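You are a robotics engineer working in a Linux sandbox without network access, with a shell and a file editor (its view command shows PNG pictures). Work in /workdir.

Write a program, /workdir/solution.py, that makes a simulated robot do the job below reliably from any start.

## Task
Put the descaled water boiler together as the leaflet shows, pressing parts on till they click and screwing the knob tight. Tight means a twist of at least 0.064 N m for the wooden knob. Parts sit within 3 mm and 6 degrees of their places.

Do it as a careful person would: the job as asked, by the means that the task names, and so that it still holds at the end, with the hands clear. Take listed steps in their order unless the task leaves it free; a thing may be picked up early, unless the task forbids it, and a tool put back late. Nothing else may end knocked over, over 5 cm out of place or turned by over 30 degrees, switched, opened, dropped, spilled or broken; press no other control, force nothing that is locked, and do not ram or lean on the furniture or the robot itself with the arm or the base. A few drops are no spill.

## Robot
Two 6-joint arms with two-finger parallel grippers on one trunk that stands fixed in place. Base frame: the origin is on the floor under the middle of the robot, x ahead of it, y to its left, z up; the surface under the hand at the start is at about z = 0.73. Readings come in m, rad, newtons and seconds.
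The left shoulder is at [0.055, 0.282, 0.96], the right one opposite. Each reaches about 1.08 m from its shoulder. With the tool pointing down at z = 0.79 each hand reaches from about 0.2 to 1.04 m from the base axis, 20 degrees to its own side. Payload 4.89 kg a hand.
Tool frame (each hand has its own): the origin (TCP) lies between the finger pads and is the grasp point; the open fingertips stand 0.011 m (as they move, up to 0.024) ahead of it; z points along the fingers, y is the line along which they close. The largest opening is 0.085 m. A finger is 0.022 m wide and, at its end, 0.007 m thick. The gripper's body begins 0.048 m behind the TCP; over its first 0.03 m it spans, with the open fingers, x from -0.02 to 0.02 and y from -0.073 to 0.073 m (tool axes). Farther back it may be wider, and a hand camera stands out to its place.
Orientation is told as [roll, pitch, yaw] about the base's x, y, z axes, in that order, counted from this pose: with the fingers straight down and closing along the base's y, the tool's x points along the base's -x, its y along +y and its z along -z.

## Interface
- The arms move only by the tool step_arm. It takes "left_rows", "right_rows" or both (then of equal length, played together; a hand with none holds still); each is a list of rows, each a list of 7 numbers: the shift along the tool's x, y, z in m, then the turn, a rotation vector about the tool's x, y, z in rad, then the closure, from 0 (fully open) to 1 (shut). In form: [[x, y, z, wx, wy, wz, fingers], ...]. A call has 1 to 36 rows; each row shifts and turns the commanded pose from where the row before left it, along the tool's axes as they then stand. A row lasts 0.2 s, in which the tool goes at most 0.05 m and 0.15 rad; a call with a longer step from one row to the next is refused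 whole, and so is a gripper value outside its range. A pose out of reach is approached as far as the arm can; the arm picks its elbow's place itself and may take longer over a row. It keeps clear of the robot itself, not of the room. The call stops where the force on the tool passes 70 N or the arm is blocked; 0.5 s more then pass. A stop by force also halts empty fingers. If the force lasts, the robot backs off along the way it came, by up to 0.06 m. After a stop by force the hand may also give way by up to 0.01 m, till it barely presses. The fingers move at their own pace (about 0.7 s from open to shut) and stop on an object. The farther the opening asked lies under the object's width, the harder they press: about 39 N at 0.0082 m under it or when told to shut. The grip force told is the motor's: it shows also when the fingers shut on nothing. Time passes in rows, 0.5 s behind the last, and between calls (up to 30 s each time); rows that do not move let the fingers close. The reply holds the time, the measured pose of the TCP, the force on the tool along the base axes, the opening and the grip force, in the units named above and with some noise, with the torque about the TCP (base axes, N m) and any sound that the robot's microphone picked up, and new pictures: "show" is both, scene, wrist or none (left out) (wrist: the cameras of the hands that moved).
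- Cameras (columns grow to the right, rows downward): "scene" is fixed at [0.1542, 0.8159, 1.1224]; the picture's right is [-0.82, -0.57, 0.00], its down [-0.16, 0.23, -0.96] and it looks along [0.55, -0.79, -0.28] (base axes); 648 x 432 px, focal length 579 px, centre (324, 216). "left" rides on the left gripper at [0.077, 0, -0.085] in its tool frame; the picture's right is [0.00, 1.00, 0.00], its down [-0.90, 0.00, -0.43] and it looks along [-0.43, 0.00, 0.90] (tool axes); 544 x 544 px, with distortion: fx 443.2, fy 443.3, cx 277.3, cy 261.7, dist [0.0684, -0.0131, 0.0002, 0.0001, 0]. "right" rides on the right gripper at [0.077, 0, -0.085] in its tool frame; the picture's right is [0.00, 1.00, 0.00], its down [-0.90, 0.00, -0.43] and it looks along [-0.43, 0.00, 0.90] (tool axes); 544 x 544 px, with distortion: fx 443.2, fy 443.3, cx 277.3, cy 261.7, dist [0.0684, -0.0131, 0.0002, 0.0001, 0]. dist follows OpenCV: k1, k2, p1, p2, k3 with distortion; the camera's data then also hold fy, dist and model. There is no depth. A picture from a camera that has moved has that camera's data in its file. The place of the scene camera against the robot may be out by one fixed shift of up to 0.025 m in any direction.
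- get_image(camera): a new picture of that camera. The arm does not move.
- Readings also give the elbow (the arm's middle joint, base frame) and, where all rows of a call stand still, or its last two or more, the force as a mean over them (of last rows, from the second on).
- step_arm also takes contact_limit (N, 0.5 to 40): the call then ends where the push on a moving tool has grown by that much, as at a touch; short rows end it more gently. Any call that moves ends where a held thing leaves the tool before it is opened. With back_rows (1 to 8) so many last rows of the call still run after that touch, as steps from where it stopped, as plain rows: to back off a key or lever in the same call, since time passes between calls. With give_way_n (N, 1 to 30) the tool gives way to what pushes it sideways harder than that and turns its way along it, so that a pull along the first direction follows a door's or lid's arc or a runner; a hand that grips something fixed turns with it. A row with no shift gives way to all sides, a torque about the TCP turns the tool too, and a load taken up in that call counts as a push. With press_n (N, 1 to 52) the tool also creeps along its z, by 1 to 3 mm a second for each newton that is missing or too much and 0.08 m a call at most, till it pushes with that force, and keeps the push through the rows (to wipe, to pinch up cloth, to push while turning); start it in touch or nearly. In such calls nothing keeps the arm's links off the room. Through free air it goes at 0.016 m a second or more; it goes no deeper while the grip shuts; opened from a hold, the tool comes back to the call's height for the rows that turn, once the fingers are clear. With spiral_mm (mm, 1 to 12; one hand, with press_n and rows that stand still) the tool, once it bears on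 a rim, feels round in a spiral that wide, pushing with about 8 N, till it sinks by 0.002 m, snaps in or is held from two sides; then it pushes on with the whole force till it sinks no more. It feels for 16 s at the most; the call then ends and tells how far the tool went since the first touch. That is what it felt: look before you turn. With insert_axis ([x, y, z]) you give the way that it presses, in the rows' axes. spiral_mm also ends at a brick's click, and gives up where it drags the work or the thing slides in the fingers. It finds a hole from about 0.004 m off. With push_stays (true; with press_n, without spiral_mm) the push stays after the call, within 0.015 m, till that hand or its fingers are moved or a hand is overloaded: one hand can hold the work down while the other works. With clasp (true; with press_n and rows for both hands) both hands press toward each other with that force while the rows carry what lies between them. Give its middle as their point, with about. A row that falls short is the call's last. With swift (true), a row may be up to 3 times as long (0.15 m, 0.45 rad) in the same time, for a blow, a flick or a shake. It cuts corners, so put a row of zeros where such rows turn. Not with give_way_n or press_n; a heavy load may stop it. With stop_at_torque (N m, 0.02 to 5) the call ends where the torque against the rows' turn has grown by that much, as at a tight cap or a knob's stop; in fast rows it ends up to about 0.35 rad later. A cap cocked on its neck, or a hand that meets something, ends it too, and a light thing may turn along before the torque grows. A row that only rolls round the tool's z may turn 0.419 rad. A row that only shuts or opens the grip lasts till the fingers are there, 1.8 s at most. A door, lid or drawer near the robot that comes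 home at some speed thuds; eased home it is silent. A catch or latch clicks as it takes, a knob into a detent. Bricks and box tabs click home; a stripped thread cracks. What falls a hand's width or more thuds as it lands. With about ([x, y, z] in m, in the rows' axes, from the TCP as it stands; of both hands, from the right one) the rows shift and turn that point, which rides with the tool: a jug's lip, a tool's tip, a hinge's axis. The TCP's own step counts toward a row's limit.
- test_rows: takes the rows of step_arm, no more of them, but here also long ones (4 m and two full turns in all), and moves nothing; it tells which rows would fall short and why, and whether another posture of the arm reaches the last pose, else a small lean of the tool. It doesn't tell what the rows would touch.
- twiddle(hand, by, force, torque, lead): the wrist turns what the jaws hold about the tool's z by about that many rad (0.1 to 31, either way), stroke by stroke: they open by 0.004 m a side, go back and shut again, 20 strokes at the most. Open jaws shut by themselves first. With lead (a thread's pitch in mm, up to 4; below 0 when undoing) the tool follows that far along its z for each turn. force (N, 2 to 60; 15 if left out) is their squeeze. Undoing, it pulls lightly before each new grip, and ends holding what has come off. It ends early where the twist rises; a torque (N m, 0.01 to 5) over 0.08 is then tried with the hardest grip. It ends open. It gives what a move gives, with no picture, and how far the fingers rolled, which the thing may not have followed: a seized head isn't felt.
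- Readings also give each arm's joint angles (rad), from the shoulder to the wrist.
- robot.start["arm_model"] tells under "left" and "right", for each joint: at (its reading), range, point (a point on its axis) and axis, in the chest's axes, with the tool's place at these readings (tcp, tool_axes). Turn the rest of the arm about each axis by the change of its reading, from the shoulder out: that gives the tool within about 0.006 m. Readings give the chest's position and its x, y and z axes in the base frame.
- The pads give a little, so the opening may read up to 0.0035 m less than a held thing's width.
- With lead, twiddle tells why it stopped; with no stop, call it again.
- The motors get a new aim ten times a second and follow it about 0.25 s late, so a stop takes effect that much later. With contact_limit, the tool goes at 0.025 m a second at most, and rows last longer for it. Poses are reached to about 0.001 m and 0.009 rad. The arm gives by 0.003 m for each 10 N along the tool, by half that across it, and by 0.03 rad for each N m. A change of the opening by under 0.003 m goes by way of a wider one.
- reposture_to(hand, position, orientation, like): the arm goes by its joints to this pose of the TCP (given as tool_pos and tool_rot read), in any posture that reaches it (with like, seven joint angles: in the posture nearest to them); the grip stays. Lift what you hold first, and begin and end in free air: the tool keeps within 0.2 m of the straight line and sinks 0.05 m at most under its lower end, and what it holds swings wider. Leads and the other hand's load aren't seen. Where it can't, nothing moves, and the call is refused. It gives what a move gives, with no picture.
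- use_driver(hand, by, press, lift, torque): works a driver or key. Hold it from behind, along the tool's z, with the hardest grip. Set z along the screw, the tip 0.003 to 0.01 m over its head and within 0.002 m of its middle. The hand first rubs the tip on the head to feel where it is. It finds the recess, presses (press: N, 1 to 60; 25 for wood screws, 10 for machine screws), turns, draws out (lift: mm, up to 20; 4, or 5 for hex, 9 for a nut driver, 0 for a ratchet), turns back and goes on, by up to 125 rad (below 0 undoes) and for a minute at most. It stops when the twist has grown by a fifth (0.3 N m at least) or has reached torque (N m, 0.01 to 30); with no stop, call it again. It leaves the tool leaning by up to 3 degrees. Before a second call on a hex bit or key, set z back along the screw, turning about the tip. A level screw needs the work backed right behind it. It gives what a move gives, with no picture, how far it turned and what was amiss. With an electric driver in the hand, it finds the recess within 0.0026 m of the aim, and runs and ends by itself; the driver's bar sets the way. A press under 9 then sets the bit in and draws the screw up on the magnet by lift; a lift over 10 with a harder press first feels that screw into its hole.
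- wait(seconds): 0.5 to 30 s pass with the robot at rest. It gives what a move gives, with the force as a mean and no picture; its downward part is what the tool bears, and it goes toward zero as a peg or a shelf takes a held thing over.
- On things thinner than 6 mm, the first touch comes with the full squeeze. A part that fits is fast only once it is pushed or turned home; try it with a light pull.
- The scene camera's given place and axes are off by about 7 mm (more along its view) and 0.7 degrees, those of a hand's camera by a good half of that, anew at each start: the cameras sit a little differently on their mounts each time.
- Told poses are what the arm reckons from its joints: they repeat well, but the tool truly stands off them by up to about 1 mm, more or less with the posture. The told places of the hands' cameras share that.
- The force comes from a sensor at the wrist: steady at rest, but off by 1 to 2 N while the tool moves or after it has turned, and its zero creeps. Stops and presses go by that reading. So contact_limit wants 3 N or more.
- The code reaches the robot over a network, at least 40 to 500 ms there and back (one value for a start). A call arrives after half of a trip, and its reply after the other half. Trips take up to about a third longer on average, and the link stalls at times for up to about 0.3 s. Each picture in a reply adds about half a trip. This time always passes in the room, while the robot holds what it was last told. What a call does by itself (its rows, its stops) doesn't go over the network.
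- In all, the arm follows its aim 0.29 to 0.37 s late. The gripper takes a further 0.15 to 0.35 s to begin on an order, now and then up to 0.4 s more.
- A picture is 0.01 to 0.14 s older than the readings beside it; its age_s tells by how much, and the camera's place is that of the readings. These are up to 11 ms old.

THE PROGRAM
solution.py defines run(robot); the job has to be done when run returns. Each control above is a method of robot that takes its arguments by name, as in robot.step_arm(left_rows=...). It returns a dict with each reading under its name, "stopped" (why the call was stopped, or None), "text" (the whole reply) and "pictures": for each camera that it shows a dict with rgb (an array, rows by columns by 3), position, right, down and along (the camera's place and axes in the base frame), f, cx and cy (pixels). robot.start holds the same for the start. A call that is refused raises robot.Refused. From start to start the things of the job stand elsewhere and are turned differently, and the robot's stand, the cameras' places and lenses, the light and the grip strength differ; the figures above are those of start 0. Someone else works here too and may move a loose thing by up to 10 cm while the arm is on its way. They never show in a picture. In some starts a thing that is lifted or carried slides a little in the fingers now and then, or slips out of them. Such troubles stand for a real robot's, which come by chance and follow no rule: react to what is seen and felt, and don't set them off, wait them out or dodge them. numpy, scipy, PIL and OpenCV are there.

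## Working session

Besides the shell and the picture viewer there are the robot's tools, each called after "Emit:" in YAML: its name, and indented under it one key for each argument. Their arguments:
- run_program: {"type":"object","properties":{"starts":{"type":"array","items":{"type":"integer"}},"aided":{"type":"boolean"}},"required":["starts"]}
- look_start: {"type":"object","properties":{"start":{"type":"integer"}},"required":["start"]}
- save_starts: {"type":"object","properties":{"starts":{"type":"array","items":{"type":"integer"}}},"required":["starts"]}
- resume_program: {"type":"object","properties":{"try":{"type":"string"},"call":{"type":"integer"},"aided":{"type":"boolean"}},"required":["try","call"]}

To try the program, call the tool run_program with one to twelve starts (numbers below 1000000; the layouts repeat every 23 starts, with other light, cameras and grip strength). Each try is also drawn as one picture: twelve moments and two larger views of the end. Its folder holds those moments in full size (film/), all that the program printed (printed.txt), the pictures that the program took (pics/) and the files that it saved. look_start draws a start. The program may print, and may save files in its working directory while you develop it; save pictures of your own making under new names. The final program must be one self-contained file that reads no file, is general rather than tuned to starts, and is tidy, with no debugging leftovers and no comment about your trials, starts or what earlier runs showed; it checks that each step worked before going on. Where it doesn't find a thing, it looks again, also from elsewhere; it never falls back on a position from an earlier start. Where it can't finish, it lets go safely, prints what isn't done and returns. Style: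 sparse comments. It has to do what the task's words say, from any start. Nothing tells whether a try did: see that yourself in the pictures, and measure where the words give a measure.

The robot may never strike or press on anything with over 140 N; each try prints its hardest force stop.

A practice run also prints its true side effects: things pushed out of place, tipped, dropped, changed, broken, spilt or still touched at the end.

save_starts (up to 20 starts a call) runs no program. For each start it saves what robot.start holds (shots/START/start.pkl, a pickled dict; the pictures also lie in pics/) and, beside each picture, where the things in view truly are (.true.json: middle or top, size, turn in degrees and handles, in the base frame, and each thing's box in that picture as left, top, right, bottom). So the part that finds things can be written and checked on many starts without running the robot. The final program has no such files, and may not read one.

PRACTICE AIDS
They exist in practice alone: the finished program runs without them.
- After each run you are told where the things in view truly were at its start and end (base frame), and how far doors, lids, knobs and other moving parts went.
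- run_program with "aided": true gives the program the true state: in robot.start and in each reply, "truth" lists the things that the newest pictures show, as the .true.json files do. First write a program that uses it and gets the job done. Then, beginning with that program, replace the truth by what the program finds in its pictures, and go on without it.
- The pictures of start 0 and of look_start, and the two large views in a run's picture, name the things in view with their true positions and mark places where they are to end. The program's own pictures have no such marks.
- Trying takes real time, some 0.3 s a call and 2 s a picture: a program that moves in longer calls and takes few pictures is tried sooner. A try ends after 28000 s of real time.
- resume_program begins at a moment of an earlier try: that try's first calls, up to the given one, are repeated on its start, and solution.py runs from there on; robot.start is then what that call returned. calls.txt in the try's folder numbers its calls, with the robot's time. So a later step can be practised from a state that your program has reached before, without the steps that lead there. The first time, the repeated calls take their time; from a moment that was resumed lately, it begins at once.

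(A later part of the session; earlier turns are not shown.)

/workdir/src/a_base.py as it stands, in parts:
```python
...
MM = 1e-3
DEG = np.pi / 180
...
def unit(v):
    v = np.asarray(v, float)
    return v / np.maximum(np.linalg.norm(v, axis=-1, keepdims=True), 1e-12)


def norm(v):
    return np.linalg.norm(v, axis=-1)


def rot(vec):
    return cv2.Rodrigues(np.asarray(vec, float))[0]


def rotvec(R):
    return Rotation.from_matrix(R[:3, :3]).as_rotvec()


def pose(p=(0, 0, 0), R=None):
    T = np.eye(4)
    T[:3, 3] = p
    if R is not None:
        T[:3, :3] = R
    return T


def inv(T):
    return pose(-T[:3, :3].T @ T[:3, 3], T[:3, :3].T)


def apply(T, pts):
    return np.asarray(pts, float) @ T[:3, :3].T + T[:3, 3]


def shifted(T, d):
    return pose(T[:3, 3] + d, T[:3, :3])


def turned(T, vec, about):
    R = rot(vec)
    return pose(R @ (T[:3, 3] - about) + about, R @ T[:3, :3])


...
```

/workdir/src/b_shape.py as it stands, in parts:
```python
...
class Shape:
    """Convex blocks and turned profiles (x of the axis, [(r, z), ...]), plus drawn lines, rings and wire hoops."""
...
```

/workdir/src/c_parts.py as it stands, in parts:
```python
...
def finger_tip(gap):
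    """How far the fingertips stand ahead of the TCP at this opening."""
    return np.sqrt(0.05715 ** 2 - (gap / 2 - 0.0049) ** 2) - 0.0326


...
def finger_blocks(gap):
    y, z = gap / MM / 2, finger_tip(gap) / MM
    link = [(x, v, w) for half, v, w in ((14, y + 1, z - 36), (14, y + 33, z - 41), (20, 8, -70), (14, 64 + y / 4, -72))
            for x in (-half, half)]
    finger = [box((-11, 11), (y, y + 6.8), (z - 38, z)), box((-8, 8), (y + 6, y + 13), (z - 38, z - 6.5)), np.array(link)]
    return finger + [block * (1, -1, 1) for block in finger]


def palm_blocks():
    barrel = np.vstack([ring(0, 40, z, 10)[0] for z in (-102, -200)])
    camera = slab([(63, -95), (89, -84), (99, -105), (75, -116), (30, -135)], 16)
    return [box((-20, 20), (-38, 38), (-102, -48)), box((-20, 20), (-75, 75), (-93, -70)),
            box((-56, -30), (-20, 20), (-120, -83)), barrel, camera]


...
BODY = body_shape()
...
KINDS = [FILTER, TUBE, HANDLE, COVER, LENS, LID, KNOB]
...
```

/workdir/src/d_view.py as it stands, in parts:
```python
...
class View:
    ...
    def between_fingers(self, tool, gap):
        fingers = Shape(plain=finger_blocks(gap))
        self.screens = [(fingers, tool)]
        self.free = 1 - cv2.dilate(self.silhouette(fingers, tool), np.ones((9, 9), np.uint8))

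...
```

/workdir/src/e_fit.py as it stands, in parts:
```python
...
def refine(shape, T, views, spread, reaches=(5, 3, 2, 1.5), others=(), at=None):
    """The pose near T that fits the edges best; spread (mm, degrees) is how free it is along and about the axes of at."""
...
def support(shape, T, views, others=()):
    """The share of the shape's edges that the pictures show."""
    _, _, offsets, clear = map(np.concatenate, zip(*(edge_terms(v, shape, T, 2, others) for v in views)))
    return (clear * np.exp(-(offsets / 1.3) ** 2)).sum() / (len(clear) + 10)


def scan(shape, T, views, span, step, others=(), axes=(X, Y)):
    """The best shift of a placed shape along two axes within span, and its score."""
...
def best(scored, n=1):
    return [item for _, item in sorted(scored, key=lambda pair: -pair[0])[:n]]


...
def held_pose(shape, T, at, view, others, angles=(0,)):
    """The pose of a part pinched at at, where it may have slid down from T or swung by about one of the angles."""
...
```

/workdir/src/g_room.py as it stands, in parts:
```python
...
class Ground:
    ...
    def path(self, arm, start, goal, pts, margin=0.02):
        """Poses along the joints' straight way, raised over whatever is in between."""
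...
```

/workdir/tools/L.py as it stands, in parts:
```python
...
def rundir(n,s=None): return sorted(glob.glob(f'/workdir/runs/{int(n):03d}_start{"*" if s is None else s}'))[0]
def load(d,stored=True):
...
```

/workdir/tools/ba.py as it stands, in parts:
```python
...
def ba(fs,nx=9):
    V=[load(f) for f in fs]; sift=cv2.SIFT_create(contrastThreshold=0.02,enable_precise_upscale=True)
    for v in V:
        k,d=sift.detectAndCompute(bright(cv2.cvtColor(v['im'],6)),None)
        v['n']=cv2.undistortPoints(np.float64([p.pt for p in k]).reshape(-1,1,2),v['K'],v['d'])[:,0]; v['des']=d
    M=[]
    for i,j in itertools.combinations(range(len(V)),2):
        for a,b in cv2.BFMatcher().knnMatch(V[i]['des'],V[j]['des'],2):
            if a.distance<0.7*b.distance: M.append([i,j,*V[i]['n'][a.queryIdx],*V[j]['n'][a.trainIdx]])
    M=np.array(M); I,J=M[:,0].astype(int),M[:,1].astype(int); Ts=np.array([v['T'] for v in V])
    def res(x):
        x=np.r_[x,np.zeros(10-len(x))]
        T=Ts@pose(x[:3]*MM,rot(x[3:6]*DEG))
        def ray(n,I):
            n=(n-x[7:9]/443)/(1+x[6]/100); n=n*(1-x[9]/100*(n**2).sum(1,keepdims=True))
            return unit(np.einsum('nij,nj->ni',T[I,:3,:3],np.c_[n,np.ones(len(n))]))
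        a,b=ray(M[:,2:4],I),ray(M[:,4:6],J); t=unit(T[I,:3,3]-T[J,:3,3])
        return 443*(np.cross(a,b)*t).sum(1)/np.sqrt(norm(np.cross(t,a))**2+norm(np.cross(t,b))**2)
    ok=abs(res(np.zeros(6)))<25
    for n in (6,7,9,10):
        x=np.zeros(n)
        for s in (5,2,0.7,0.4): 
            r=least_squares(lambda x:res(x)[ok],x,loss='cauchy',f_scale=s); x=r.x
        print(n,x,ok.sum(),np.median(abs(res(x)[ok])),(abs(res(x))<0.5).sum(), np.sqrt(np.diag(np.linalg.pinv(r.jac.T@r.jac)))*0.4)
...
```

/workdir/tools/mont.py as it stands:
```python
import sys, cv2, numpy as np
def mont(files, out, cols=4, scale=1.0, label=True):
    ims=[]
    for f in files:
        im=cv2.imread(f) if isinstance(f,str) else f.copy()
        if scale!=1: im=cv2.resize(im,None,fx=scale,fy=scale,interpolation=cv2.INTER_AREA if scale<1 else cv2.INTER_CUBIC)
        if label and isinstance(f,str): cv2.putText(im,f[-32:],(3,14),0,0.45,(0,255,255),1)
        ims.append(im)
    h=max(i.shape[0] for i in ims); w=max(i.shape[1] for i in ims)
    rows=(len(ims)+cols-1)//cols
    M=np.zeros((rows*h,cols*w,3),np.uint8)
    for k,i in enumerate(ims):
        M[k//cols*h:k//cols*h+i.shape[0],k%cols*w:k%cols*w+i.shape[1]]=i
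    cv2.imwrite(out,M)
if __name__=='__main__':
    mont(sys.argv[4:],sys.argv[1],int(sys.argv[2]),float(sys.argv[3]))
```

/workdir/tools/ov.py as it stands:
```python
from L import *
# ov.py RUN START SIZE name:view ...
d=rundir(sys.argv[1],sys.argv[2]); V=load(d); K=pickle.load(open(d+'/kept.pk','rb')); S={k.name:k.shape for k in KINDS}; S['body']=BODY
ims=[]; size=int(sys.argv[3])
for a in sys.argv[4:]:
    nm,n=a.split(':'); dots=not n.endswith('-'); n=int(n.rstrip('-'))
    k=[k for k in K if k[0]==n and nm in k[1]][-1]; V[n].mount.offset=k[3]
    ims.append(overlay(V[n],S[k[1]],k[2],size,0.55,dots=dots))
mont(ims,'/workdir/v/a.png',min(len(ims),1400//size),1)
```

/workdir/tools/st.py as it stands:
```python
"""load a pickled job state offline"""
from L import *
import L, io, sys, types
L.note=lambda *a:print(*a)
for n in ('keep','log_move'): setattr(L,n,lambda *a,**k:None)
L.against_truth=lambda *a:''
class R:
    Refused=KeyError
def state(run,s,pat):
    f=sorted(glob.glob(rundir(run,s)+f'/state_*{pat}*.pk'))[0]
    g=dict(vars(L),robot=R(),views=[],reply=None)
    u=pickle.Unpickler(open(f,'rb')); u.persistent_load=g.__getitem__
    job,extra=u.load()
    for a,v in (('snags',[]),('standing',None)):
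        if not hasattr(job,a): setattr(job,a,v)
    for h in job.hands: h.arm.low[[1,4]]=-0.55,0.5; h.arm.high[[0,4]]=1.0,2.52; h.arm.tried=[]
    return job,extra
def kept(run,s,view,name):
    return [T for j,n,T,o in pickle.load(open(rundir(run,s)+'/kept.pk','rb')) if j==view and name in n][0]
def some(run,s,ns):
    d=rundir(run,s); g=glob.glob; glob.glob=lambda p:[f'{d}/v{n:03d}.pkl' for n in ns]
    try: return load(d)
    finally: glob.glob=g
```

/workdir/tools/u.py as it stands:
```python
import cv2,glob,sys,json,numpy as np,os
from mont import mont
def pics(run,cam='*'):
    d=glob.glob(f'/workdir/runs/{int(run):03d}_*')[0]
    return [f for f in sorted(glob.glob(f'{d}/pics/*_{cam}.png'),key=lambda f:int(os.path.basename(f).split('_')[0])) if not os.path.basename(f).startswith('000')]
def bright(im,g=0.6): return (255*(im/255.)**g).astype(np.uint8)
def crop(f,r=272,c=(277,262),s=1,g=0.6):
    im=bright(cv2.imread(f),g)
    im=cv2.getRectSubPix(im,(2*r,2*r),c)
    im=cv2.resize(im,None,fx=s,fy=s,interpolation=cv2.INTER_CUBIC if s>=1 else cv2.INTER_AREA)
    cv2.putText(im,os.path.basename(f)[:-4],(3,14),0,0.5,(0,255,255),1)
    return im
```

```bash
cd /workdir && for s in 128 132 133 134 127 129 130 131; do ./lg 33 $s | grep "close switch" | sed "s/^/$s /"; done; ./py tools/ov.py 33 128 420 "handle:38" "handle:39" "handle:40" "handle:41-" "switch cover:66" "switch cover:67" "switch cover:90" "switch cover:91"
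```

```text
128 490 close switch cover 66 [(0.46, 1.0), (0.44, 1.0)] 0.79 [ 0.8028 -0.2543  0.7379] 18.6 
128 506 close switch cover 68 [(0.47, 1.0), (0.46, 1.0)] 0.87 [ 0.8036 -0.255   0.7379] [ 133.6    3.3 -114.4] 
128 524 close switch cover 70 [(0.46, 1.0), (0.42, 1.0)] 0.88 [ 0.803  -0.2544  0.7378] 18.4 
128 616 close switch cover 90 [(0.61, 1.0), (0.56, 1.0)] 0.77 [ 0.8031 -0.2541  0.7382] -159.4 
132 358 close switch cover 44 [(0.43, 1.0), (0.42, 1.0)] 0.73 [ 0.7758 -0.218   0.738 ] [ 139.3    3.8 -140.5] 
132 443 close switch cover 64 [(0.48, 1.0), (0.44, 1.0)] 0.46 [ 0.7748 -0.2167  0.7378] 179.8 
132 489 close switch cover 66 [(0.33, -0.0), (0.27, -0.0)] 0.28 [0.6435 0.0086 0.8766] [-148.   90.  -90.] 
132 516 close switch cover 68 [(0.51, 1.0), (0.46, 1.0)] 1 [ 0.7748 -0.2165  0.7388] -0.5 
133 276 close switch cover 41 [(0.47, 1.0), (0.44, 1.0)] 1 [ 0.6227 -0.3526  0.7378] 58.5 
133 295 close switch cover 43 [(0.45, 1.0), (0.4, 1.0)] 1 [ 0.6234 -0.3526  0.737 ] -120.2 
133 314 close switch cover 45 [(0.43, 1.0), (0.39, 1.0)] 1 [ 0.6235 -0.3523  0.7368] -120.1 
133 392 close switch cover 65 [(0.46, 1.0), (0.45, 1.0)] 1 [ 0.623  -0.3532  0.7378] -120.6 
134 390 close switch cover 50 [(0.42, 1.0), (0.41, 1.0)] 0.98 [ 0.7977 -0.2522  0.7379] 142.4 
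134 486 close switch cover 70 [(0.46, 1.0), (0.4, 1.0)] 1 [ 0.7969 -0.2532  0.7384] 146.1 
127 400 close switch cover 49 [(0.57, 1.0), (0.51, 1.0)] 0.89 [ 0.8181 -0.2107  0.7388] -24.5 
129 286 close switch cover 41 [(0.51, 1.0), (0.48, 1.0)] 1 [ 0.5505 -0.2558  0.7377] -147.7 
129 306 close switch cover 44 [(0.18, 1.0), (0.17, 1.0)] 0.22 [ 0.5428 -0.2621  0.7376] 77.4 
129 316 close switch cover 46 [(0.51, 1.0), (0.48, 1.0)] 1 [ 0.5291 -0.323   0.7382] [128.7   3.4  83.2] 
130 474 close switch cover 76 [(0.52, 1.0), (0.48, 1.0)] 1 [ 0.8591 -0.4093  0.7373] 87.5 
131 349 close switch cover 48 [(0.56, 1.0), (0.5, 1.0)] 1 [ 0.8992 -0.4656  0.7386] -115.3 
```

View /workdir/v/a.png

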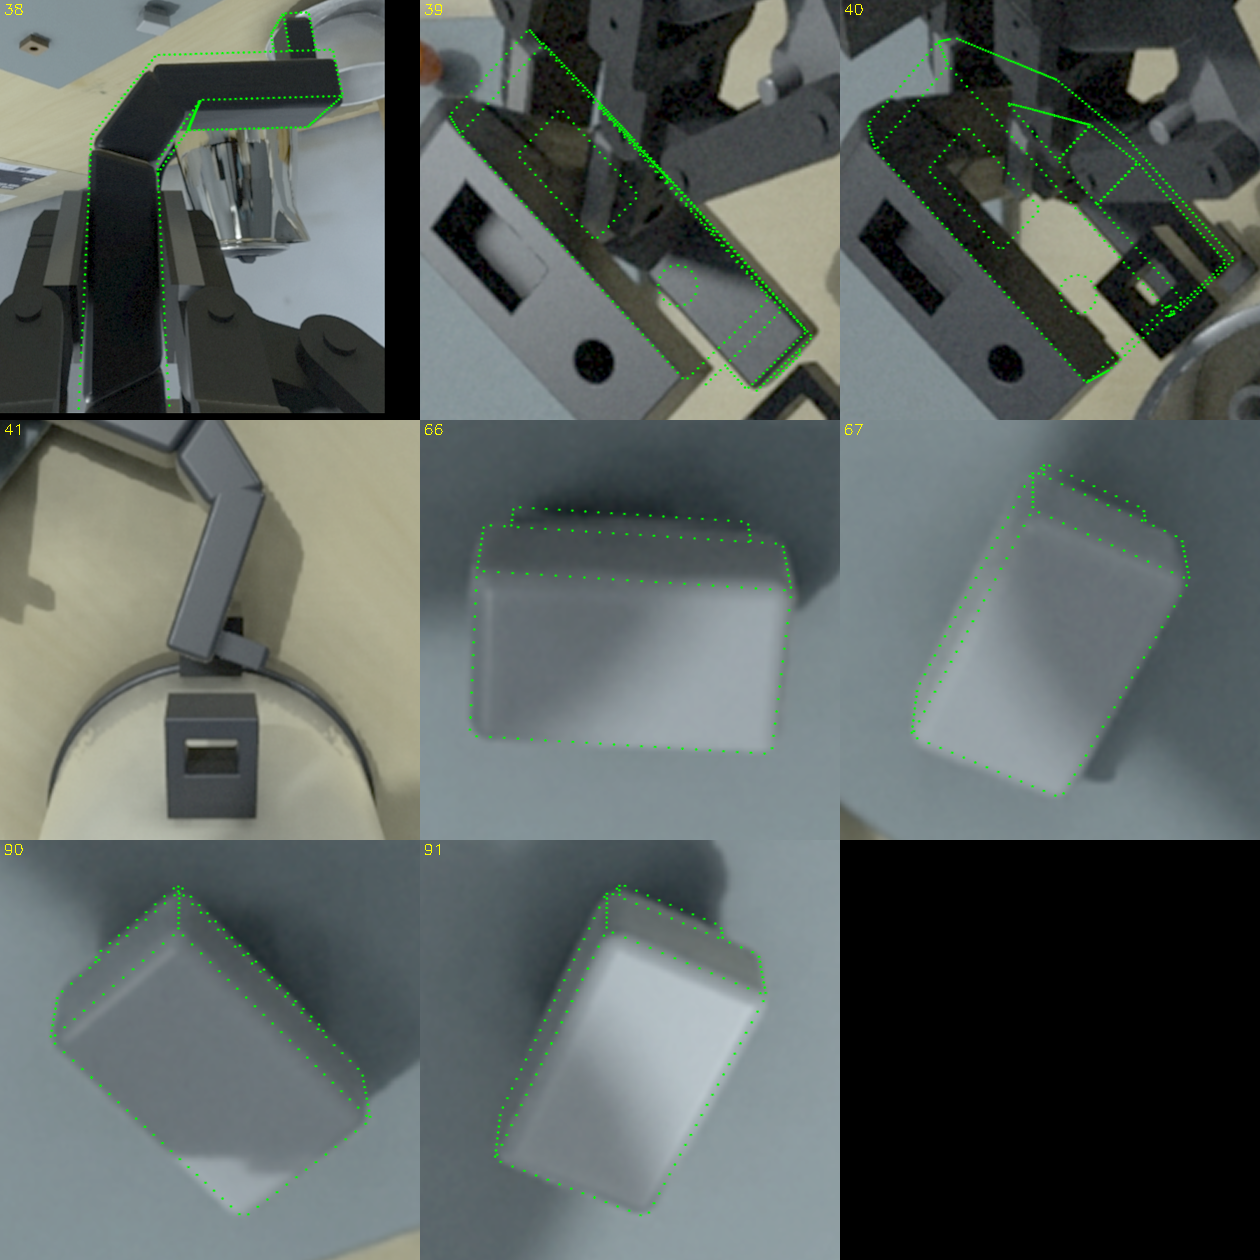

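```bash
cd /workdir && cat > /tmp/sw2.py <<'EOF'
from st import *
import sys,re,os
from multiprocessing import Pool
KK={k.name:k for k in KINDS}
def full(shape,T,at,view,others):
    tries=[scan(shape, turned(T, a*DEG*at[:3,1], at[:3,3]), [view], 0.012, MM, others, axes=at[:3,[0,2]].T) for a in range(-20,21,2)]
    fits=[refine(shape,U,[view],(1,1,1,0.3,3,0.3),(6,4,3,2,1.5),others,at) for U in [T,*best(tries,4)]]
    return [(support(shape,U,[view],others),U) for U in fits]
def job(a):
    run,s=a
    d=rundir(run,s)
    lines=[l for l in open(d+'/log.txt')]
    K=pickle.load(open(d+'/kept.pk','rb'))
    out=[]
    for i,l in enumerate(lines):
        w=l.split()
        if w[1]!='aside': continue
        n=int(w[2])
        try: own,v=some(run,s,[n-1,n])
        except Exception: continue
        if own.side==v.side: continue
        nm,T=[(nm,T) for j,nm,T,o in K if j==n-1][0]
        bodies=[U for j,m,U,o in K if m=='body' and j<=n]
        v.mount.offset=[o for j,m,U,o in K if j==n][0]
        v.between_fingers(v.tool,v.gap)
        mv=[x for x in lines[:i] if ' mv '+own.side[0] in x][-1]
        p=np.array(re.search(r'\[(.*?)\]',mv).group(1).split(),float)
        tool=pose(p,own.tool[:3,:3]); T=tool@inv(own.tool)@T
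        shape=KK[nm].shape
        v.screens+=[(Shape(plain=finger_blocks(own.gap)+palm_blocks()),tool)]
        others=[(BODY,bodies[-1])]
        at=tool@pose((0,0,finger_tip(own.gap)-8*MM))
        old=[T for j,m,T,o in K if j==n][0]
        def desc(U):
            D=inv(at)@U@inv(T)@at
            return f'{support(shape,U,[v],others):.2f} {rotvec(D)[1]/DEG:5.1f} {(D[:3,3]/MM).round(1)}'
        fits=full(shape,T,at,v,others)
        out.append(f'{run} {s} v{n} {nm[-6:]} old {desc(old):30s} nom {desc(fits[0][1]):30s} best {desc(best(fits)[0])}')
    return out
cases=[(int(os.path.basename(d)[:3]),int(d.split('start')[1])) for d in sorted(glob.glob('runs/0*_start*')) if os.path.exists(d+'/kept.pk') and int(os.path.basename(d)[:3])>=22]
with Pool(2) as p:
    for o in p.imap(job,cases):
        for l in o: print(l)
EOF
grep -n "def load" -A16 tools/L.py; time ./py /tmp/sw2.py 2>&1 | sed 's/np.float64//g'
```

```text
7:def load(d,stored=True):
8-    M={'left':Mount(),'right':Mount()}; V=[]
9-    for f in sorted(glob.glob(d+'/v*.pkl')):
10-        p=pickle.load(open(f,'rb')); pic=dict(p['pic']); pic['rgb']=cv2.imdecode(pic['rgb'],1)
11-        v=View(pic,M[p['side']]); v.tool,v.gap,v.told=p['tool'],p['gap'],p['tool']@p['camera']; v.side=p['side']; v.truth={t['name']:t for t in p['truth'] or []}; v.name=int(f[-7:-4])
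12-        if 'between_fingers' in dir(v): v.between_fingers(p['tool'],p['gap'])
13-        if stored: M[p['side']].offset=p['offset']
14-        V.append(v)
15-    return V
16-def truth(s):
17-    out={}
18-    for k in range(s%23,40,23):
19-      for f in glob.glob(f'/workdir/shots/{s if s<40 else k}/pics/*.true.json'):
20-        d=json.load(open(f))
21-        for t in (d if isinstance(d,list) else d['things']): out.setdefault(t['name'],t)
22-    return out
23-def overlay(v,shape,T,size=300,g=0.6,pad=12,dots=True):
23 20 v39 handle old 0.70  -2.0 [ 1.1  0.3 -0.5]    nom 0.69  -2.0 [ 1.3  0.4 -0.4]    best 0.69  -2.0 [ 1.3  0.4 -0.4]
23 22 v46 handle old 0.66  -2.8 [-0.3 -1.5 -0.5]    nom 0.63  -2.2 [ 0.5 -1.1 -0.5]    best 0.64  -2.8 [-0.2 -0.9 -0.5]
23 31 v39 handle old 0.67  -2.1 [ 0.2 -0.1 -1. ]    nom 0.67  -2.0 [ 0.3 -0.2 -0.9]    best 0.67  -2.0 [ 0.3 -0.2 -0.9]
23 33 v42 handle old 0.65  -2.3 [ 0.5 -0.1 -0.2]    nom 0.67  -2.1 [ 0.7  0.  -0.3]    best 0.67  -2.0 [ 0.9 -0.1 -0.2]
23 34 v50 handle old 0.59  -0.2 [-0.1  0.7 -0.5]    nom 0.59  -0.2 [-0.1  0.8 -0.5]    best 0.59  -0.2 [-0.1  0.8 -0.5]
23 35 v46 handle old 0.67   0.6 [-0.2 -0.7  0.1]    nom 0.65   0.5 [-0.1 -0.6 -0.1]    best 0.65   0.5 [-0.1 -0.6 -0.1]
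24 41 v39 handle old 0.60  -0.9 [ 0.4 -0.4 -0.2]    nom 0.61  -0.9 [ 0.5 -0.4 -0.2]    best 0.61  -0.9 [ 0.5 -0.4 -0.2]
24 42 v47 handle old 0.57   1.7 [-1.7  0.1  0.9]    nom 0.36  -1.8 [ 0.2  0.  -0. ]    best 0.63   0.2 [-2.7  0.1  2. ]
24 44 v66 handle old 0.61   1.1 [-1.   0.1  2.1]    nom 0.39  -1.4 [0.2 0.3 0.3]       best 0.63   0.3 [-1.4 -0.2  3.4]
24 44 v69 handle old 0.69  -1.0 [-0.3  0.2  0.1]    nom 0.71  -1.0 [-0.1  0.4  0.2]    best 0.71  -1.0 [-0.1  0.4  0.2]
24 46 v60 handle old 0.75  -1.4 [ 1.1  0.9 -0.4]    nom 0.75  -1.3 [ 1.4  0.9 -0.5]    best 0.75  -1.3 [ 1.4  0.9 -0.5]
24 49 v47 handle old 0.74  -0.3 [ 0.9 -0.3 -0.8]    nom 0.74  -0.3 [ 1.  -0.2 -0.8]    best 0.74  -0.3 [ 1.  -0.2 -0.8]
24 52 v46 handle old 0.50   2.8 [-1.5  0.5  2.1]    nom 0.36  -1.0 [-0.1  0.6  0.9]    best 0.58   1.1 [-2.  -0.1  4.9]
24 61 v50 handle old 0.68  -0.7 [ 0.7  0.1 -0.2]    nom 0.69  -0.7 [ 0.8  0.2 -0.1]    best 0.69  -0.7 [ 0.8  0.2 -0.1]
24 62 v46 handle old 0.61  -1.4 [ 1.1 -0.1 -0.5]    nom 0.61  -1.3 [ 1.1 -0.4 -0.6]    best 0.62  -1.2 [ 1.4 -0.5 -0.3]
25 100 v60 handle old 0.66  -1.2 [ 0.4  0.3 -0.1]    nom 0.66  -1.2 [ 0.5  0.2 -0.1]    best 0.66  -1.3 [ 1.  -0.2  0.3]
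25 101 v39 handle old 0.59  -1.8 [ 2.7 -1.3  3.2]    nom 0.53  -2.1 [ 0.8 -0.3  0.2]    best 0.57  -0.6 [ 2.7 -0.7  0.5]
25 102 v42 handle old 0.65  -1.5 [ 0.9 -0.1 -0.4]    nom 0.65  -1.3 [ 1.1 -0.3 -0.5]    best 0.65  -1.3 [ 1.1 -0.3 -0.5]
25 103 v46 handle old 0.59  -1.5 [ 1.2  0.2 -0.4]    nom 0.60  -1.4 [ 1.6  0.2 -0.4]    best 0.62  -1.2 [ 2.6 -0.4  0.7]
25 104 v46 handle old 0.71  -0.6 [0.9 0.7 0.3]       nom 0.71  -0.6 [0.9 0.6 0.3]       best 0.72  -0.4 [ 1.8 -0.   1.3]
25 104 v111  cover old 0.47   2.3 [1.4 0.2 7.2]       nom 0.39  -2.3 [-1.5  0.2  1.3]    best 0.47  15.2 [-0.1  0.3 10.2]
25 105 v39 handle old 0.59   2.3 [-0.4  0.4  1.4]    nom 0.42  -1.4 [-0.4  0.5  0.8]    best 0.66   0.8 [-0.7 -0.1  3.9]
25 106 v39 handle old 0.65  -0.2 [ 0.4  0.2 -0.5]    nom 0.64  -0.2 [ 0.5  0.4 -0.4]    best 0.64  -0.2 [ 0.9  0.1 -0.1]
25 99 v42 handle old 0.66  -0.9 [0.8 1.1 0.5]       nom 0.64  -0.8 [0.7 0.8 0.4]       best 0.65  -0.8 [1.7 0.2 2. ]
30 113 v113 handle old 0.68   0.0 [ 1.   0.2 -1.4]    nom 0.65   0.0 [ 1.   0.1 -1.3]    best 0.67  -0.2 [ 4.9 -0.1  1.9]
30 114 v204 handle old 0.62  -1.1 [ 0.9 -0.4 -0.1]    nom 0.63  -1.1 [ 0.9 -0.4 -0.1]    best 0.65  -0.8 [ 1.4 -0.5  0.3]
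30 115 v114 handle old 0.66   1.5 [-1.   0.9  1.4]    nom 0.43  -0.4 [-0.   0.9  0.5]    best 0.66   0.8 [-0.8 -0.1  3.2]
30 116 v106 handle old 0.65  -1.1 [ 1.  -0.2 -0. ]    nom 0.66  -1.1 [ 1.  -0.3 -0. ]    best 0.66  -1.1 [ 1.  -0.3 -0. ]
30 117 v125 m tube old 0.52   0.5 [-0.9  0.5 -1.8]    nom 0.48  -0.2 [-0.6  0.6 -1.3]    best 0.60   1.8 [-0.9 -0.  -3.6]
30 117 v134 m tube old 0.47   3.1 [-0.4 -0.4 -0.5]    nom 0.44  -2.7 [-0.3 -0.2 -0.4]    best 0.59   1.6 [ 0.1 -0.4 -4.7]
30 117 v143 m tube old 0.45  -0.6 [-0.6  1.1 -1.6]    nom 0.39  -2.3 [-0.2  1.2 -0.9]    best 0.61   1.8 [-1.   0.3 -5.1]
30 117 v152 m tube old 0.58   0.9 [-0.8  1.  -2. ]    nom 0.58   0.9 [-0.8  1.  -2. ]    best 0.60  -0.2 [ 4.3 -0.8 -5.2]
30 117 v161 m tube old 0.44   0.2 [-1.   0.5 -1.8]    nom 0.37  -2.5 [-0.4 -0.1 -0.5]    best 0.61   1.7 [-1.3  0.1 -4.4]
30 117 v351 handle old 0.67  -0.9 [-0.3 -0.   0.5]    nom 0.66  -0.4 [-0.2  0.1  0.5]    best 0.68  -0.8 [-0.1 -0.4  1.8]
30 118 v114 handle old 0.66  -1.6 [ 0.1 -0.2 -0.3]    nom 0.66  -1.6 [ 0.3  0.2 -0.1]    best 0.66  -1.6 [ 0.3  0.2 -0.1]
31 119 v42 handle old 0.63  -0.6 [0.2 0.2 0.5]       nom 0.63  -0.5 [0.5 0.6 0.6]       best 0.66  -0.9 [ 1.1 -0.2  2.5]
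31 120 v42 handle old 0.65  -1.3 [ 0.5  0.3 -0.1]    nom 0.65  -1.3 [ 0.5  0.  -0.1]    best 0.66  -1.4 [ 1.  -0.2  0.1]
31 121 v46 handle old 0.63  -1.3 [0.5 0.6 0.2]       nom 0.63  -1.2 [0.8 0.8 0.1]       best 0.63  -1.2 [0.8 0.8 0.1]
31 122 v42 handle old 0.73  -0.6 [ 0.5 -0.1 -0.5]    nom 0.74  -0.7 [ 0.7 -0.1 -0.5]    best 0.74  -0.7 [ 0.7 -0.1 -0.5]
31 124 v39 handle old 0.72  -1.3 [ 0.5 -0.   0.4]    nom 0.72  -1.3 [ 0.7 -0.   0.4]    best 0.72  -1.3 [ 0.7 -0.   0.4]
31 125 v42 handle old 0.64  -1.5 [ 2.8 -0.8  0.3]    nom 0.39   1.1 [ 0.9  0.1 -0.2]    best 0.63  -1.4 [ 2.4 -0.2 -0.7]
31 126 v46 handle old 0.61   1.2 [-0.9  0.5  1.4]    nom 0.60   1.3 [-0.9  0.6  1.4]    best 0.63   0.7 [-0.7 -0.1  3. ]
32 119 v33 filter old 0.73   0.5 [-2.5  0.2  3.9]    nom 0.61  -2.8 [-0.2  0.2  0.4]    best 0.72   0.4 [-2.   0.2  3.8]
32 120 v33 filter old 0.56   0.7 [-0.2  0.7  0.2]    nom 0.56   0.7 [-0.2  0.7  0.2]    best 0.59   1.5 [-5.1 -0.3  1.8]
32 122 v33 filter old 0.70   0.2 [-0.  -0.8 -0.2]    nom 0.70   0.2 [-0.  -0.8 -0.2]    best 0.70   0.2 [-0.  -0.8 -0.2]
32 123 v64 filter old 0.80   0.2 [-0.1  0.1 -0.4]    nom 0.80   0.2 [-0.1  0.1 -0.4]    best 0.81   0.3 [-1.   0.  -0.4]
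32 124 v49 filter old 0.64  -0.6 [ 0.4 -0.6 -0.7]    nom 0.64  -0.6 [ 0.4 -0.6 -0.7]    best 0.67  -1.5 [ 5.7 -0.   0.3]
32 125 v57 filter old 0.70   0.4 [-0.  -0.  -0.8]    nom 0.70   0.4 [-0.  -0.  -0.8]    best 0.70   0.4 [-0.  -0.  -0.8]
33 127 v46 handle old 0.70  -0.9 [0.  0.6 0. ]       nom 0.69  -0.9 [0.1 0.5 0.1]       best 0.70  -0.8 [0.9 0.3 1.2]
33 128 v39 handle old 0.48  -8.8 [ 6.9 -0.8  4.8]    nom 0.40  -0.5 [-0.7  0.3  0.4]    best 0.61   4.9 [-3.7 -0.   4.2]
33 128 v64 handle old 0.62  -0.9 [-0.4 -0.1  0.3]    nom 0.60  -0.8 [-0.1 -0.2  0.2]    best 0.61  -0.8 [ 0.4 -0.5  1.3]
33 129 v39 handle old 0.62   0.8 [-0.5  1.7  2.9]    nom 0.62   0.8 [-0.4  1.4  2.9]    best 0.64   0.7 [0.4 0.3 4. ]
33 130 v74 handle old 0.68  -1.4 [ 0.3 -0.5  0.1]    nom 0.67  -1.3 [ 0.4 -0.5  0.1]    best 0.69  -1.5 [ 0.3 -0.5  0.2]
33 131 v46 handle old 0.67  -0.9 [0.2 0.1 0.3]       nom 0.67  -0.9 [0.3 0.  0.2]       best 0.69  -0.9 [ 0.6 -0.2  0.8]
33 132 v42 handle old 0.63  -0.8 [0.9 0.7 0.5]       nom 0.61  -0.8 [1.  0.9 0.4]       best 0.64  -0.6 [ 2.9 -0.5  3.3]
33 133 v39 handle old 0.61  -0.7 [0.8 1.2 0.4]       nom 0.60  -0.8 [0.7 0.9 0.4]       best 0.61  -1.0 [ 1.9 -0.3  2.5]
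33 134 v47 handle old 0.64  -2.2 [0.3 0.3 1.3]       nom 0.60  -0.8 [1.3 0.3 0.3]       best 0.63  -1.0 [ 1.6 -0.2  1.6]
real	0m11.814s
user	0m21.915s
sys	0m0.723s
```

```bash
cd /workdir && cat > /tmp/sw3.py <<'EOF'
from st import *
import sys,re,os,time
from multiprocessing import Pool
KK={k.name:k for k in KINDS}
def A(shape,T,at,view,others): return held_pose(shape,T,at,view,others,range(-9,10,3))
def C(shape,T,at,view,others,n=4,span=5*MM):
    across=unit(np.cross(at[:3,1],Z)); fits=[]
    for slide in (0,3*MM,6*MM,9*MM):
        tries=[scan(shape, shifted(turned(T, a*DEG*at[:3,1], at[:3,3]),-slide*Z), [view], span, MM, others, axes=(across,0.3*at[:3,1])) for a in range(-14,15,2)]
        for U in [shifted(T,-slide*Z),*best(tries,2)]:
            U=refine(shape,U,[view],(1,1,1,0.3,3,0.3),(6,4,3,2,1.5),others,at)
            D=inv(at)@U@inv(T)@at
            fits.append((support(shape,U,[view],others)-12*norm(D[:3,3])-0.25*norm(rotvec(D)),U))
    return best(fits)[0]
def D_(shape,T,at,view,others):
    fits=[]
    for slide,a in itertools.product((0,3*MM,6*MM,9*MM),range(-12,13,3)):
        U=shifted(turned(T, a*DEG*at[:3,1], at[:3,3]),-slide*Z)
        U=refine(shape,U,[view],(1.5,1,1.5,0.3,3,0.3),(12,9,6,4,3,2,1.5),others,at)
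        D=inv(at)@U@inv(T)@at
        fits.append((support(shape,U,[view],others)-12*norm(D[:3,3])-0.25*norm(rotvec(D)),U))
    return best(fits)[0]
VAR=[A,C,D_]
def job(a):
    run,s=a
    d=rundir(run,s)
    lines=[l for l in open(d+'/log.txt')]
    K=pickle.load(open(d+'/kept.pk','rb'))
    out=[]; rng=np.random.default_rng(s)
    for i,l in enumerate(lines):
        w=l.split()
        if w[1]!='aside': continue
        n=int(w[2])
        try: own,v=some(run,s,[n-1,n])
        except Exception: continue
        if own.side==v.side: continue
        nm,T=[(nm,T) for j,nm,T,o in K if j==n-1][0]
        if nm not in ('handle','scale filter'): continue
        bodies=[U for j,m,U,o in K if m=='body' and j<=n]
        v.mount.offset=[o for j,m,U,o in K if j==n][0]
        v.between_fingers(v.tool,v.gap)
        mv=[x for x in lines[:i] if ' mv '+own.side[0] in x][-1]
        p=np.array(re.search(r'\[(.*?)\]',mv).group(1).split(),float)
        tool=pose(p,own.tool[:3,:3]); T=tool@inv(own.tool)@T
        shape=KK[nm].shape
        v.screens+=[(Shape(plain=finger_blocks(own.gap)+palm_blocks()),tool)]
        others=[(BODY,bodies[-1])]
        at=tool@pose((0,0,finger_tip(own.gap)-8*MM))
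        def desc(U):
            D=inv(at)@U@inv(T)@at
            return f'{support(shape,U,[v],others):.2f} {rotvec(D)[1]/DEG:5.1f} {(D[:3,3]/MM).round(1)}'
        res=[f(shape,T,at,v,others) for f in VAR]
        txt=f'{run} {s} v{n} {nm[-6:]} '+' | '.join(f'{desc(U):28s}' for U in res)
        ref=res[0]; errs=[]
        pegs=np.array([(72,0,108),(72,0,13)] if nm=='handle' else [(0,0,0)])*MM
        if norm((inv(at)@ref@inv(T)@at)[:3,3])<1.5*MM:
            for _ in range(4):
                d_=rot(at[:3,1]*rng.uniform(-45,45)*DEG)@Z*rng.uniform(2,8)*MM
                P=shifted(turned(ref,rng.uniform(-8,8)*DEG*at[:3,1],at[:3,3]),d_)
                errs.append([norm((apply(f(shape,P,at,v,others),pegs)-apply(ref,pegs))[:,:2]).max()/MM for f in VAR])
        out.append((txt,errs))
    return out
cases=[(int(os.path.basename(d)[:3]),int(d.split('start')[1])) for d in sorted(glob.glob('runs/0*_start*')) if os.path.exists(d+'/kept.pk') and int(os.path.basename(d)[:3])>=22]
E=[]
with Pool(2) as p:
    for o in p.imap(job,cases):
        for l,e in o: print(l); E+=e
E=np.array(E); print(len(E),np.percentile(E,(50,80,95,100),axis=0).round(1),(E>2.5).mean(0))
EOF
time ./py /tmp/sw3.py 2>&1 | sed 's/np.float64//g'
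```

```text
23 20 v39 handle 0.69  -2.0 [ 1.3  0.4 -0.4]  | 0.69  -2.0 [ 1.3  0.4 -0.4]  | 0.69  -1.9 [ 1.5  0.3 -0.3] 
23 22 v46 handle 0.65  -2.7 [ 0.1 -1.1 -0.2]  | 0.66  -2.7 [ 0.3 -1.5  0.3]  | 0.64  -2.2 [ 1.3 -1.8  1. ] 
23 31 v39 handle 0.67  -2.0 [ 0.3 -0.2 -0.9]  | 0.67  -2.0 [ 0.3 -0.2 -0.9]  | 0.67  -2.1 [ 0.2 -0.1 -1. ] 
23 33 v42 handle 0.67  -2.1 [ 0.7  0.  -0.3]  | 0.67  -2.1 [ 0.7  0.  -0.3]  | 0.67  -2.1 [ 0.7 -0.  -0.2] 
23 34 v50 handle 0.59  -0.2 [-0.1  0.8 -0.5]  | 0.60  -0.1 [-0.4  1.  -0.4]  | 0.60  -0.2 [-0.   0.8 -0.6] 
23 35 v46 handle 0.65   0.5 [-0.1 -0.6 -0.1]  | 0.65   0.5 [-0.1 -0.6 -0.1]  | 0.65   0.5 [-0.3 -0.6 -0.3] 
24 41 v39 handle 0.61  -0.9 [ 0.5 -0.4 -0.2]  | 0.61  -0.9 [ 0.4 -0.2 -0.2]  | 0.61  -0.9 [ 0.6 -0.4 -0. ] 
24 42 v47 handle 0.57   1.7 [-1.6  0.2  1. ]  | 0.63   0.3 [-2.5  0.   2.1]  | 0.63   0.3 [-2.6  0.1  2. ] 
24 44 v66 handle 0.61   1.1 [-1.1  0.2  2. ]  | 0.67   1.1 [-0.1 -0.5  3.9]  | 0.66   1.1 [-0.3 -0.4  3.6] 
24 44 v69 handle 0.71  -1.0 [-0.1  0.4  0.2]  | 0.71  -1.0 [-0.1  0.4  0.2]  | 0.70  -1.0 [0.  0.4 0.4]    
24 46 v60 handle 0.75  -1.3 [ 1.4  0.9 -0.5]  | 0.75  -1.3 [ 1.4  0.9 -0.5]  | 0.75  -1.3 [ 1.6  0.7 -0.4] 
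24 49 v47 handle 0.74  -0.3 [ 1.  -0.2 -0.8]  | 0.74  -0.3 [ 1.  -0.2 -0.8]  | 0.74  -0.3 [ 1.  -0.2 -0.8] 
24 52 v46 handle 0.51   2.8 [-1.4  0.5  2.1]  | 0.53   2.0 [-0.8 -0.7  5.1]  | 0.56   2.8 [-0.6 -0.2  3.8] 
24 61 v50 handle 0.69  -0.7 [ 0.8  0.2 -0.1]  | 0.69  -0.7 [ 0.8  0.2 -0.1]  | 0.69  -0.7 [0.9 0.2 0. ]    
24 62 v46 handle 0.61  -1.3 [ 1.1 -0.4 -0.6]  | 0.61  -1.3 [ 1.1 -0.4 -0.6]  | 0.61  -1.2 [ 1.1 -0.4 -0.7] 
25 100 v60 handle 0.66  -1.2 [ 0.5  0.2 -0.1]  | 0.66  -1.2 [ 0.5  0.2 -0.1]  | 0.66  -1.2 [0.6 0.1 0. ]    
25 101 v39 handle 0.59  -1.8 [ 2.7 -1.5  3.2]  | 0.59  -0.5 [ 3.2 -1.2  1.2]  | 0.58  -2.0 [ 2.1 -1.   2.2] 
25 102 v42 handle 0.65  -1.3 [ 1.1 -0.3 -0.5]  | 0.65  -1.3 [ 1.1 -0.3 -0.5]  | 0.65  -1.3 [ 1.1 -0.3 -0.5] 
25 103 v46 handle 0.60  -1.4 [ 1.6  0.2 -0.4]  | 0.62  -1.2 [ 3.  -0.8  1.3]  | 0.61  -1.2 [ 2.   0.  -0.2] 
25 104 v46 handle 0.71  -0.6 [0.9 0.6 0.3]     | 0.71  -0.6 [0.9 0.6 0.3]     | 0.71  -0.5 [1.2 0.4 0.6]    
25 105 v39 handle 0.59   2.1 [-0.6  0.4  1.4]  | 0.66   0.9 [-0.4 -0.3  4.1]  | 0.66   0.9 [-0.5 -0.2  3.9] 
25 106 v39 handle 0.64  -0.2 [ 0.5  0.4 -0.4]  | 0.65  -0.2 [ 0.5  0.7 -0.5]  | 0.64  -0.2 [ 0.6  0.4 -0.3] 
25 99 v42 handle 0.64  -0.8 [0.7 0.8 0.4]     | 0.64  -0.8 [0.7 0.8 0.4]     | 0.65  -0.8 [0.9 0.7 0.7]    
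30 113 v113 handle 0.65   0.0 [ 1.   0.1 -1.3]  | 0.66   0.1 [ 1.2  0.1 -1.3]  | 0.66   0.0 [ 1.1  0.3 -1.3] 
30 114 v204 handle 0.63  -1.1 [ 0.9 -0.4 -0.1]  | 0.63  -1.1 [ 0.9 -0.4 -0. ]  | 0.64  -0.9 [ 1.1 -0.5  0. ] 
30 115 v114 handle 0.66   1.5 [-1.   0.9  1.4]  | 0.68   0.8 [-1.6  1.1  1.9]  | 0.67   1.3 [-1.   0.7  1.8] 
30 116 v106 handle 0.66  -1.1 [ 1.  -0.3 -0. ]  | 0.66  -1.1 [ 1.  -0.3  0. ]  | 0.67  -1.0 [ 1.2 -0.4  0.1] 
30 117 v351 handle 0.66  -0.4 [-0.2  0.1  0.5]  | 0.67  -0.9 [-0.5 -0.1  0.9]  | 0.66  -0.4 [-0.  -0.1  0.8] 
30 118 v114 handle 0.66  -1.6 [ 0.3  0.2 -0.1]  | 0.66  -1.6 [ 0.2  0.2 -0.1]  | 0.66  -1.5 [ 0.3  0.1 -0.1] 
31 119 v42 handle 0.63  -0.5 [0.5 0.6 0.6]     | 0.63  -0.5 [0.5 0.6 0.6]     | 0.64  -0.4 [0.8 0.3 1.1]    
31 120 v42 handle 0.65  -1.3 [ 0.5  0.  -0.1]  | 0.65  -1.3 [ 0.5  0.2 -0.2]  | 0.66  -1.4 [ 0.7 -0.1 -0. ] 
31 121 v46 handle 0.63  -1.2 [0.8 0.8 0.1]     | 0.63  -1.2 [0.8 0.8 0.1]     | 0.63  -1.1 [0.9 0.7 0.2]    
31 122 v42 handle 0.74  -0.7 [ 0.7 -0.1 -0.5]  | 0.74  -0.7 [ 0.7 -0.1 -0.5]  | 0.74  -0.7 [ 0.8 -0.1 -0.3] 
31 124 v39 handle 0.72  -1.3 [ 0.7 -0.   0.4]  | 0.72  -1.3 [ 0.7 -0.   0.4]  | 0.72  -1.3 [ 0.8 -0.2  0.6] 
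31 125 v42 handle 0.61  -1.6 [ 2.1 -0.1 -0.6]  | 0.65  -1.3 [ 3.3 -0.9  0.4]  | 0.65  -1.4 [ 3.  -0.7  0.2] 
31 126 v46 handle 0.60   1.3 [-0.9  0.6  1.4]  | 0.62   0.5 [-1.4  0.5  2. ]  | 0.62   1.2 [-0.7  0.3  1.9] 
32 119 v33 filter 0.73   0.5 [-2.5  0.2  3.9]  | 0.73   0.5 [-2.9  0.3  3.9]  | 0.72   0.2 [-2.5  0.2  3.9] 
32 120 v33 filter 0.56   0.7 [-0.2  0.7  0.2]  | 0.56   0.7 [-0.2  0.7  0.2]  | 0.56   0.7 [-0.4  0.7  0.3] 
32 122 v33 filter 0.70   0.2 [-0.  -0.8 -0.2]  | 0.71   0.2 [-0.  -0.8 -0.2]  | 0.70   0.2 [-0.1 -0.8 -0.2] 
32 123 v64 filter 0.80   0.2 [-0.1  0.1 -0.4]  | 0.80   0.2 [-0.1  0.1 -0.4]  | 0.80   0.3 [-0.2  0.1 -0.4] 
32 124 v49 filter 0.64  -0.6 [ 0.4 -0.6 -0.7]  | 0.65  -0.9 [ 1.  -0.6 -0.7]  | 0.66  -0.9 [ 2.8 -0.4 -0.2] 
32 125 v57 filter 0.70   0.4 [-0.  -0.  -0.8]  | 0.70   0.4 [-0.  -0.  -0.8]  | 0.70   0.8 [-0.1 -0.1 -0.8] 
33 127 v46 handle 0.69  -0.9 [0.1 0.5 0.1]     | 0.69  -0.9 [0.1 0.5 0.1]     | 0.67  -0.9 [0.1 0.9 0.2]    
33 128 v39 handle 0.40  -0.5 [-0.7  0.3  0.4]  | 0.52  -7.8 [ 3.7  0.4 -4. ]  | 0.60   5.5 [-3.9  0.4  2.6] 
33 128 v64 handle 0.60  -0.8 [-0.1 -0.2  0.2]  | 0.61  -0.9 [-0.1 -0.2  0.5]  | 0.61  -0.8 [-0.1 -0.2  0.3] 
33 129 v39 handle 0.62   0.8 [-0.4  1.4  2.9]  | 0.63   0.6 [0.5 0.2 4.1]     | 0.63   0.7 [0.  0.9 3.5]    
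33 130 v74 handle 0.69  -1.6 [ 0.2 -0.5  0.2]  | 0.69  -1.5 [ 0.3 -0.5  0.2]  | 0.69  -1.6 [ 0.3 -0.5  0.3] 
33 131 v46 handle 0.67  -0.9 [0.3 0.  0.2]     | 0.67  -0.9 [0.3 0.  0.2]     | 0.68  -0.9 [ 0.5 -0.1  0.6] 
33 132 v42 handle 0.61  -0.8 [1.  0.9 0.4]     | 0.64  -0.7 [ 2.3 -0.   2.4]  | 0.58   0.2 [2.1 0.6 0.3]    
33 133 v39 handle 0.60  -0.8 [0.7 0.9 0.4]     | 0.61  -0.7 [ 0.5  1.6 -0.3]  | 0.61  -0.7 [1.1 0.6 0.8]    
33 134 v47 handle 0.64  -2.2 [0.2 0.1 1.2]     | 0.69  -2.1 [ 1.2 -0.8  3.1]  | 0.62  -1.1 [1.3 0.1 0.8]    
152 [[ 1.   0.6  0.6]
 [ 2.8  1.3  1.2]
 [ 7.   3.3  2.7]
 [10.2 10.8 10.4]] [0.2105 0.0658 0.0592]
real	5m24.157s
user	10m32.430s
sys	0m1.192s
```

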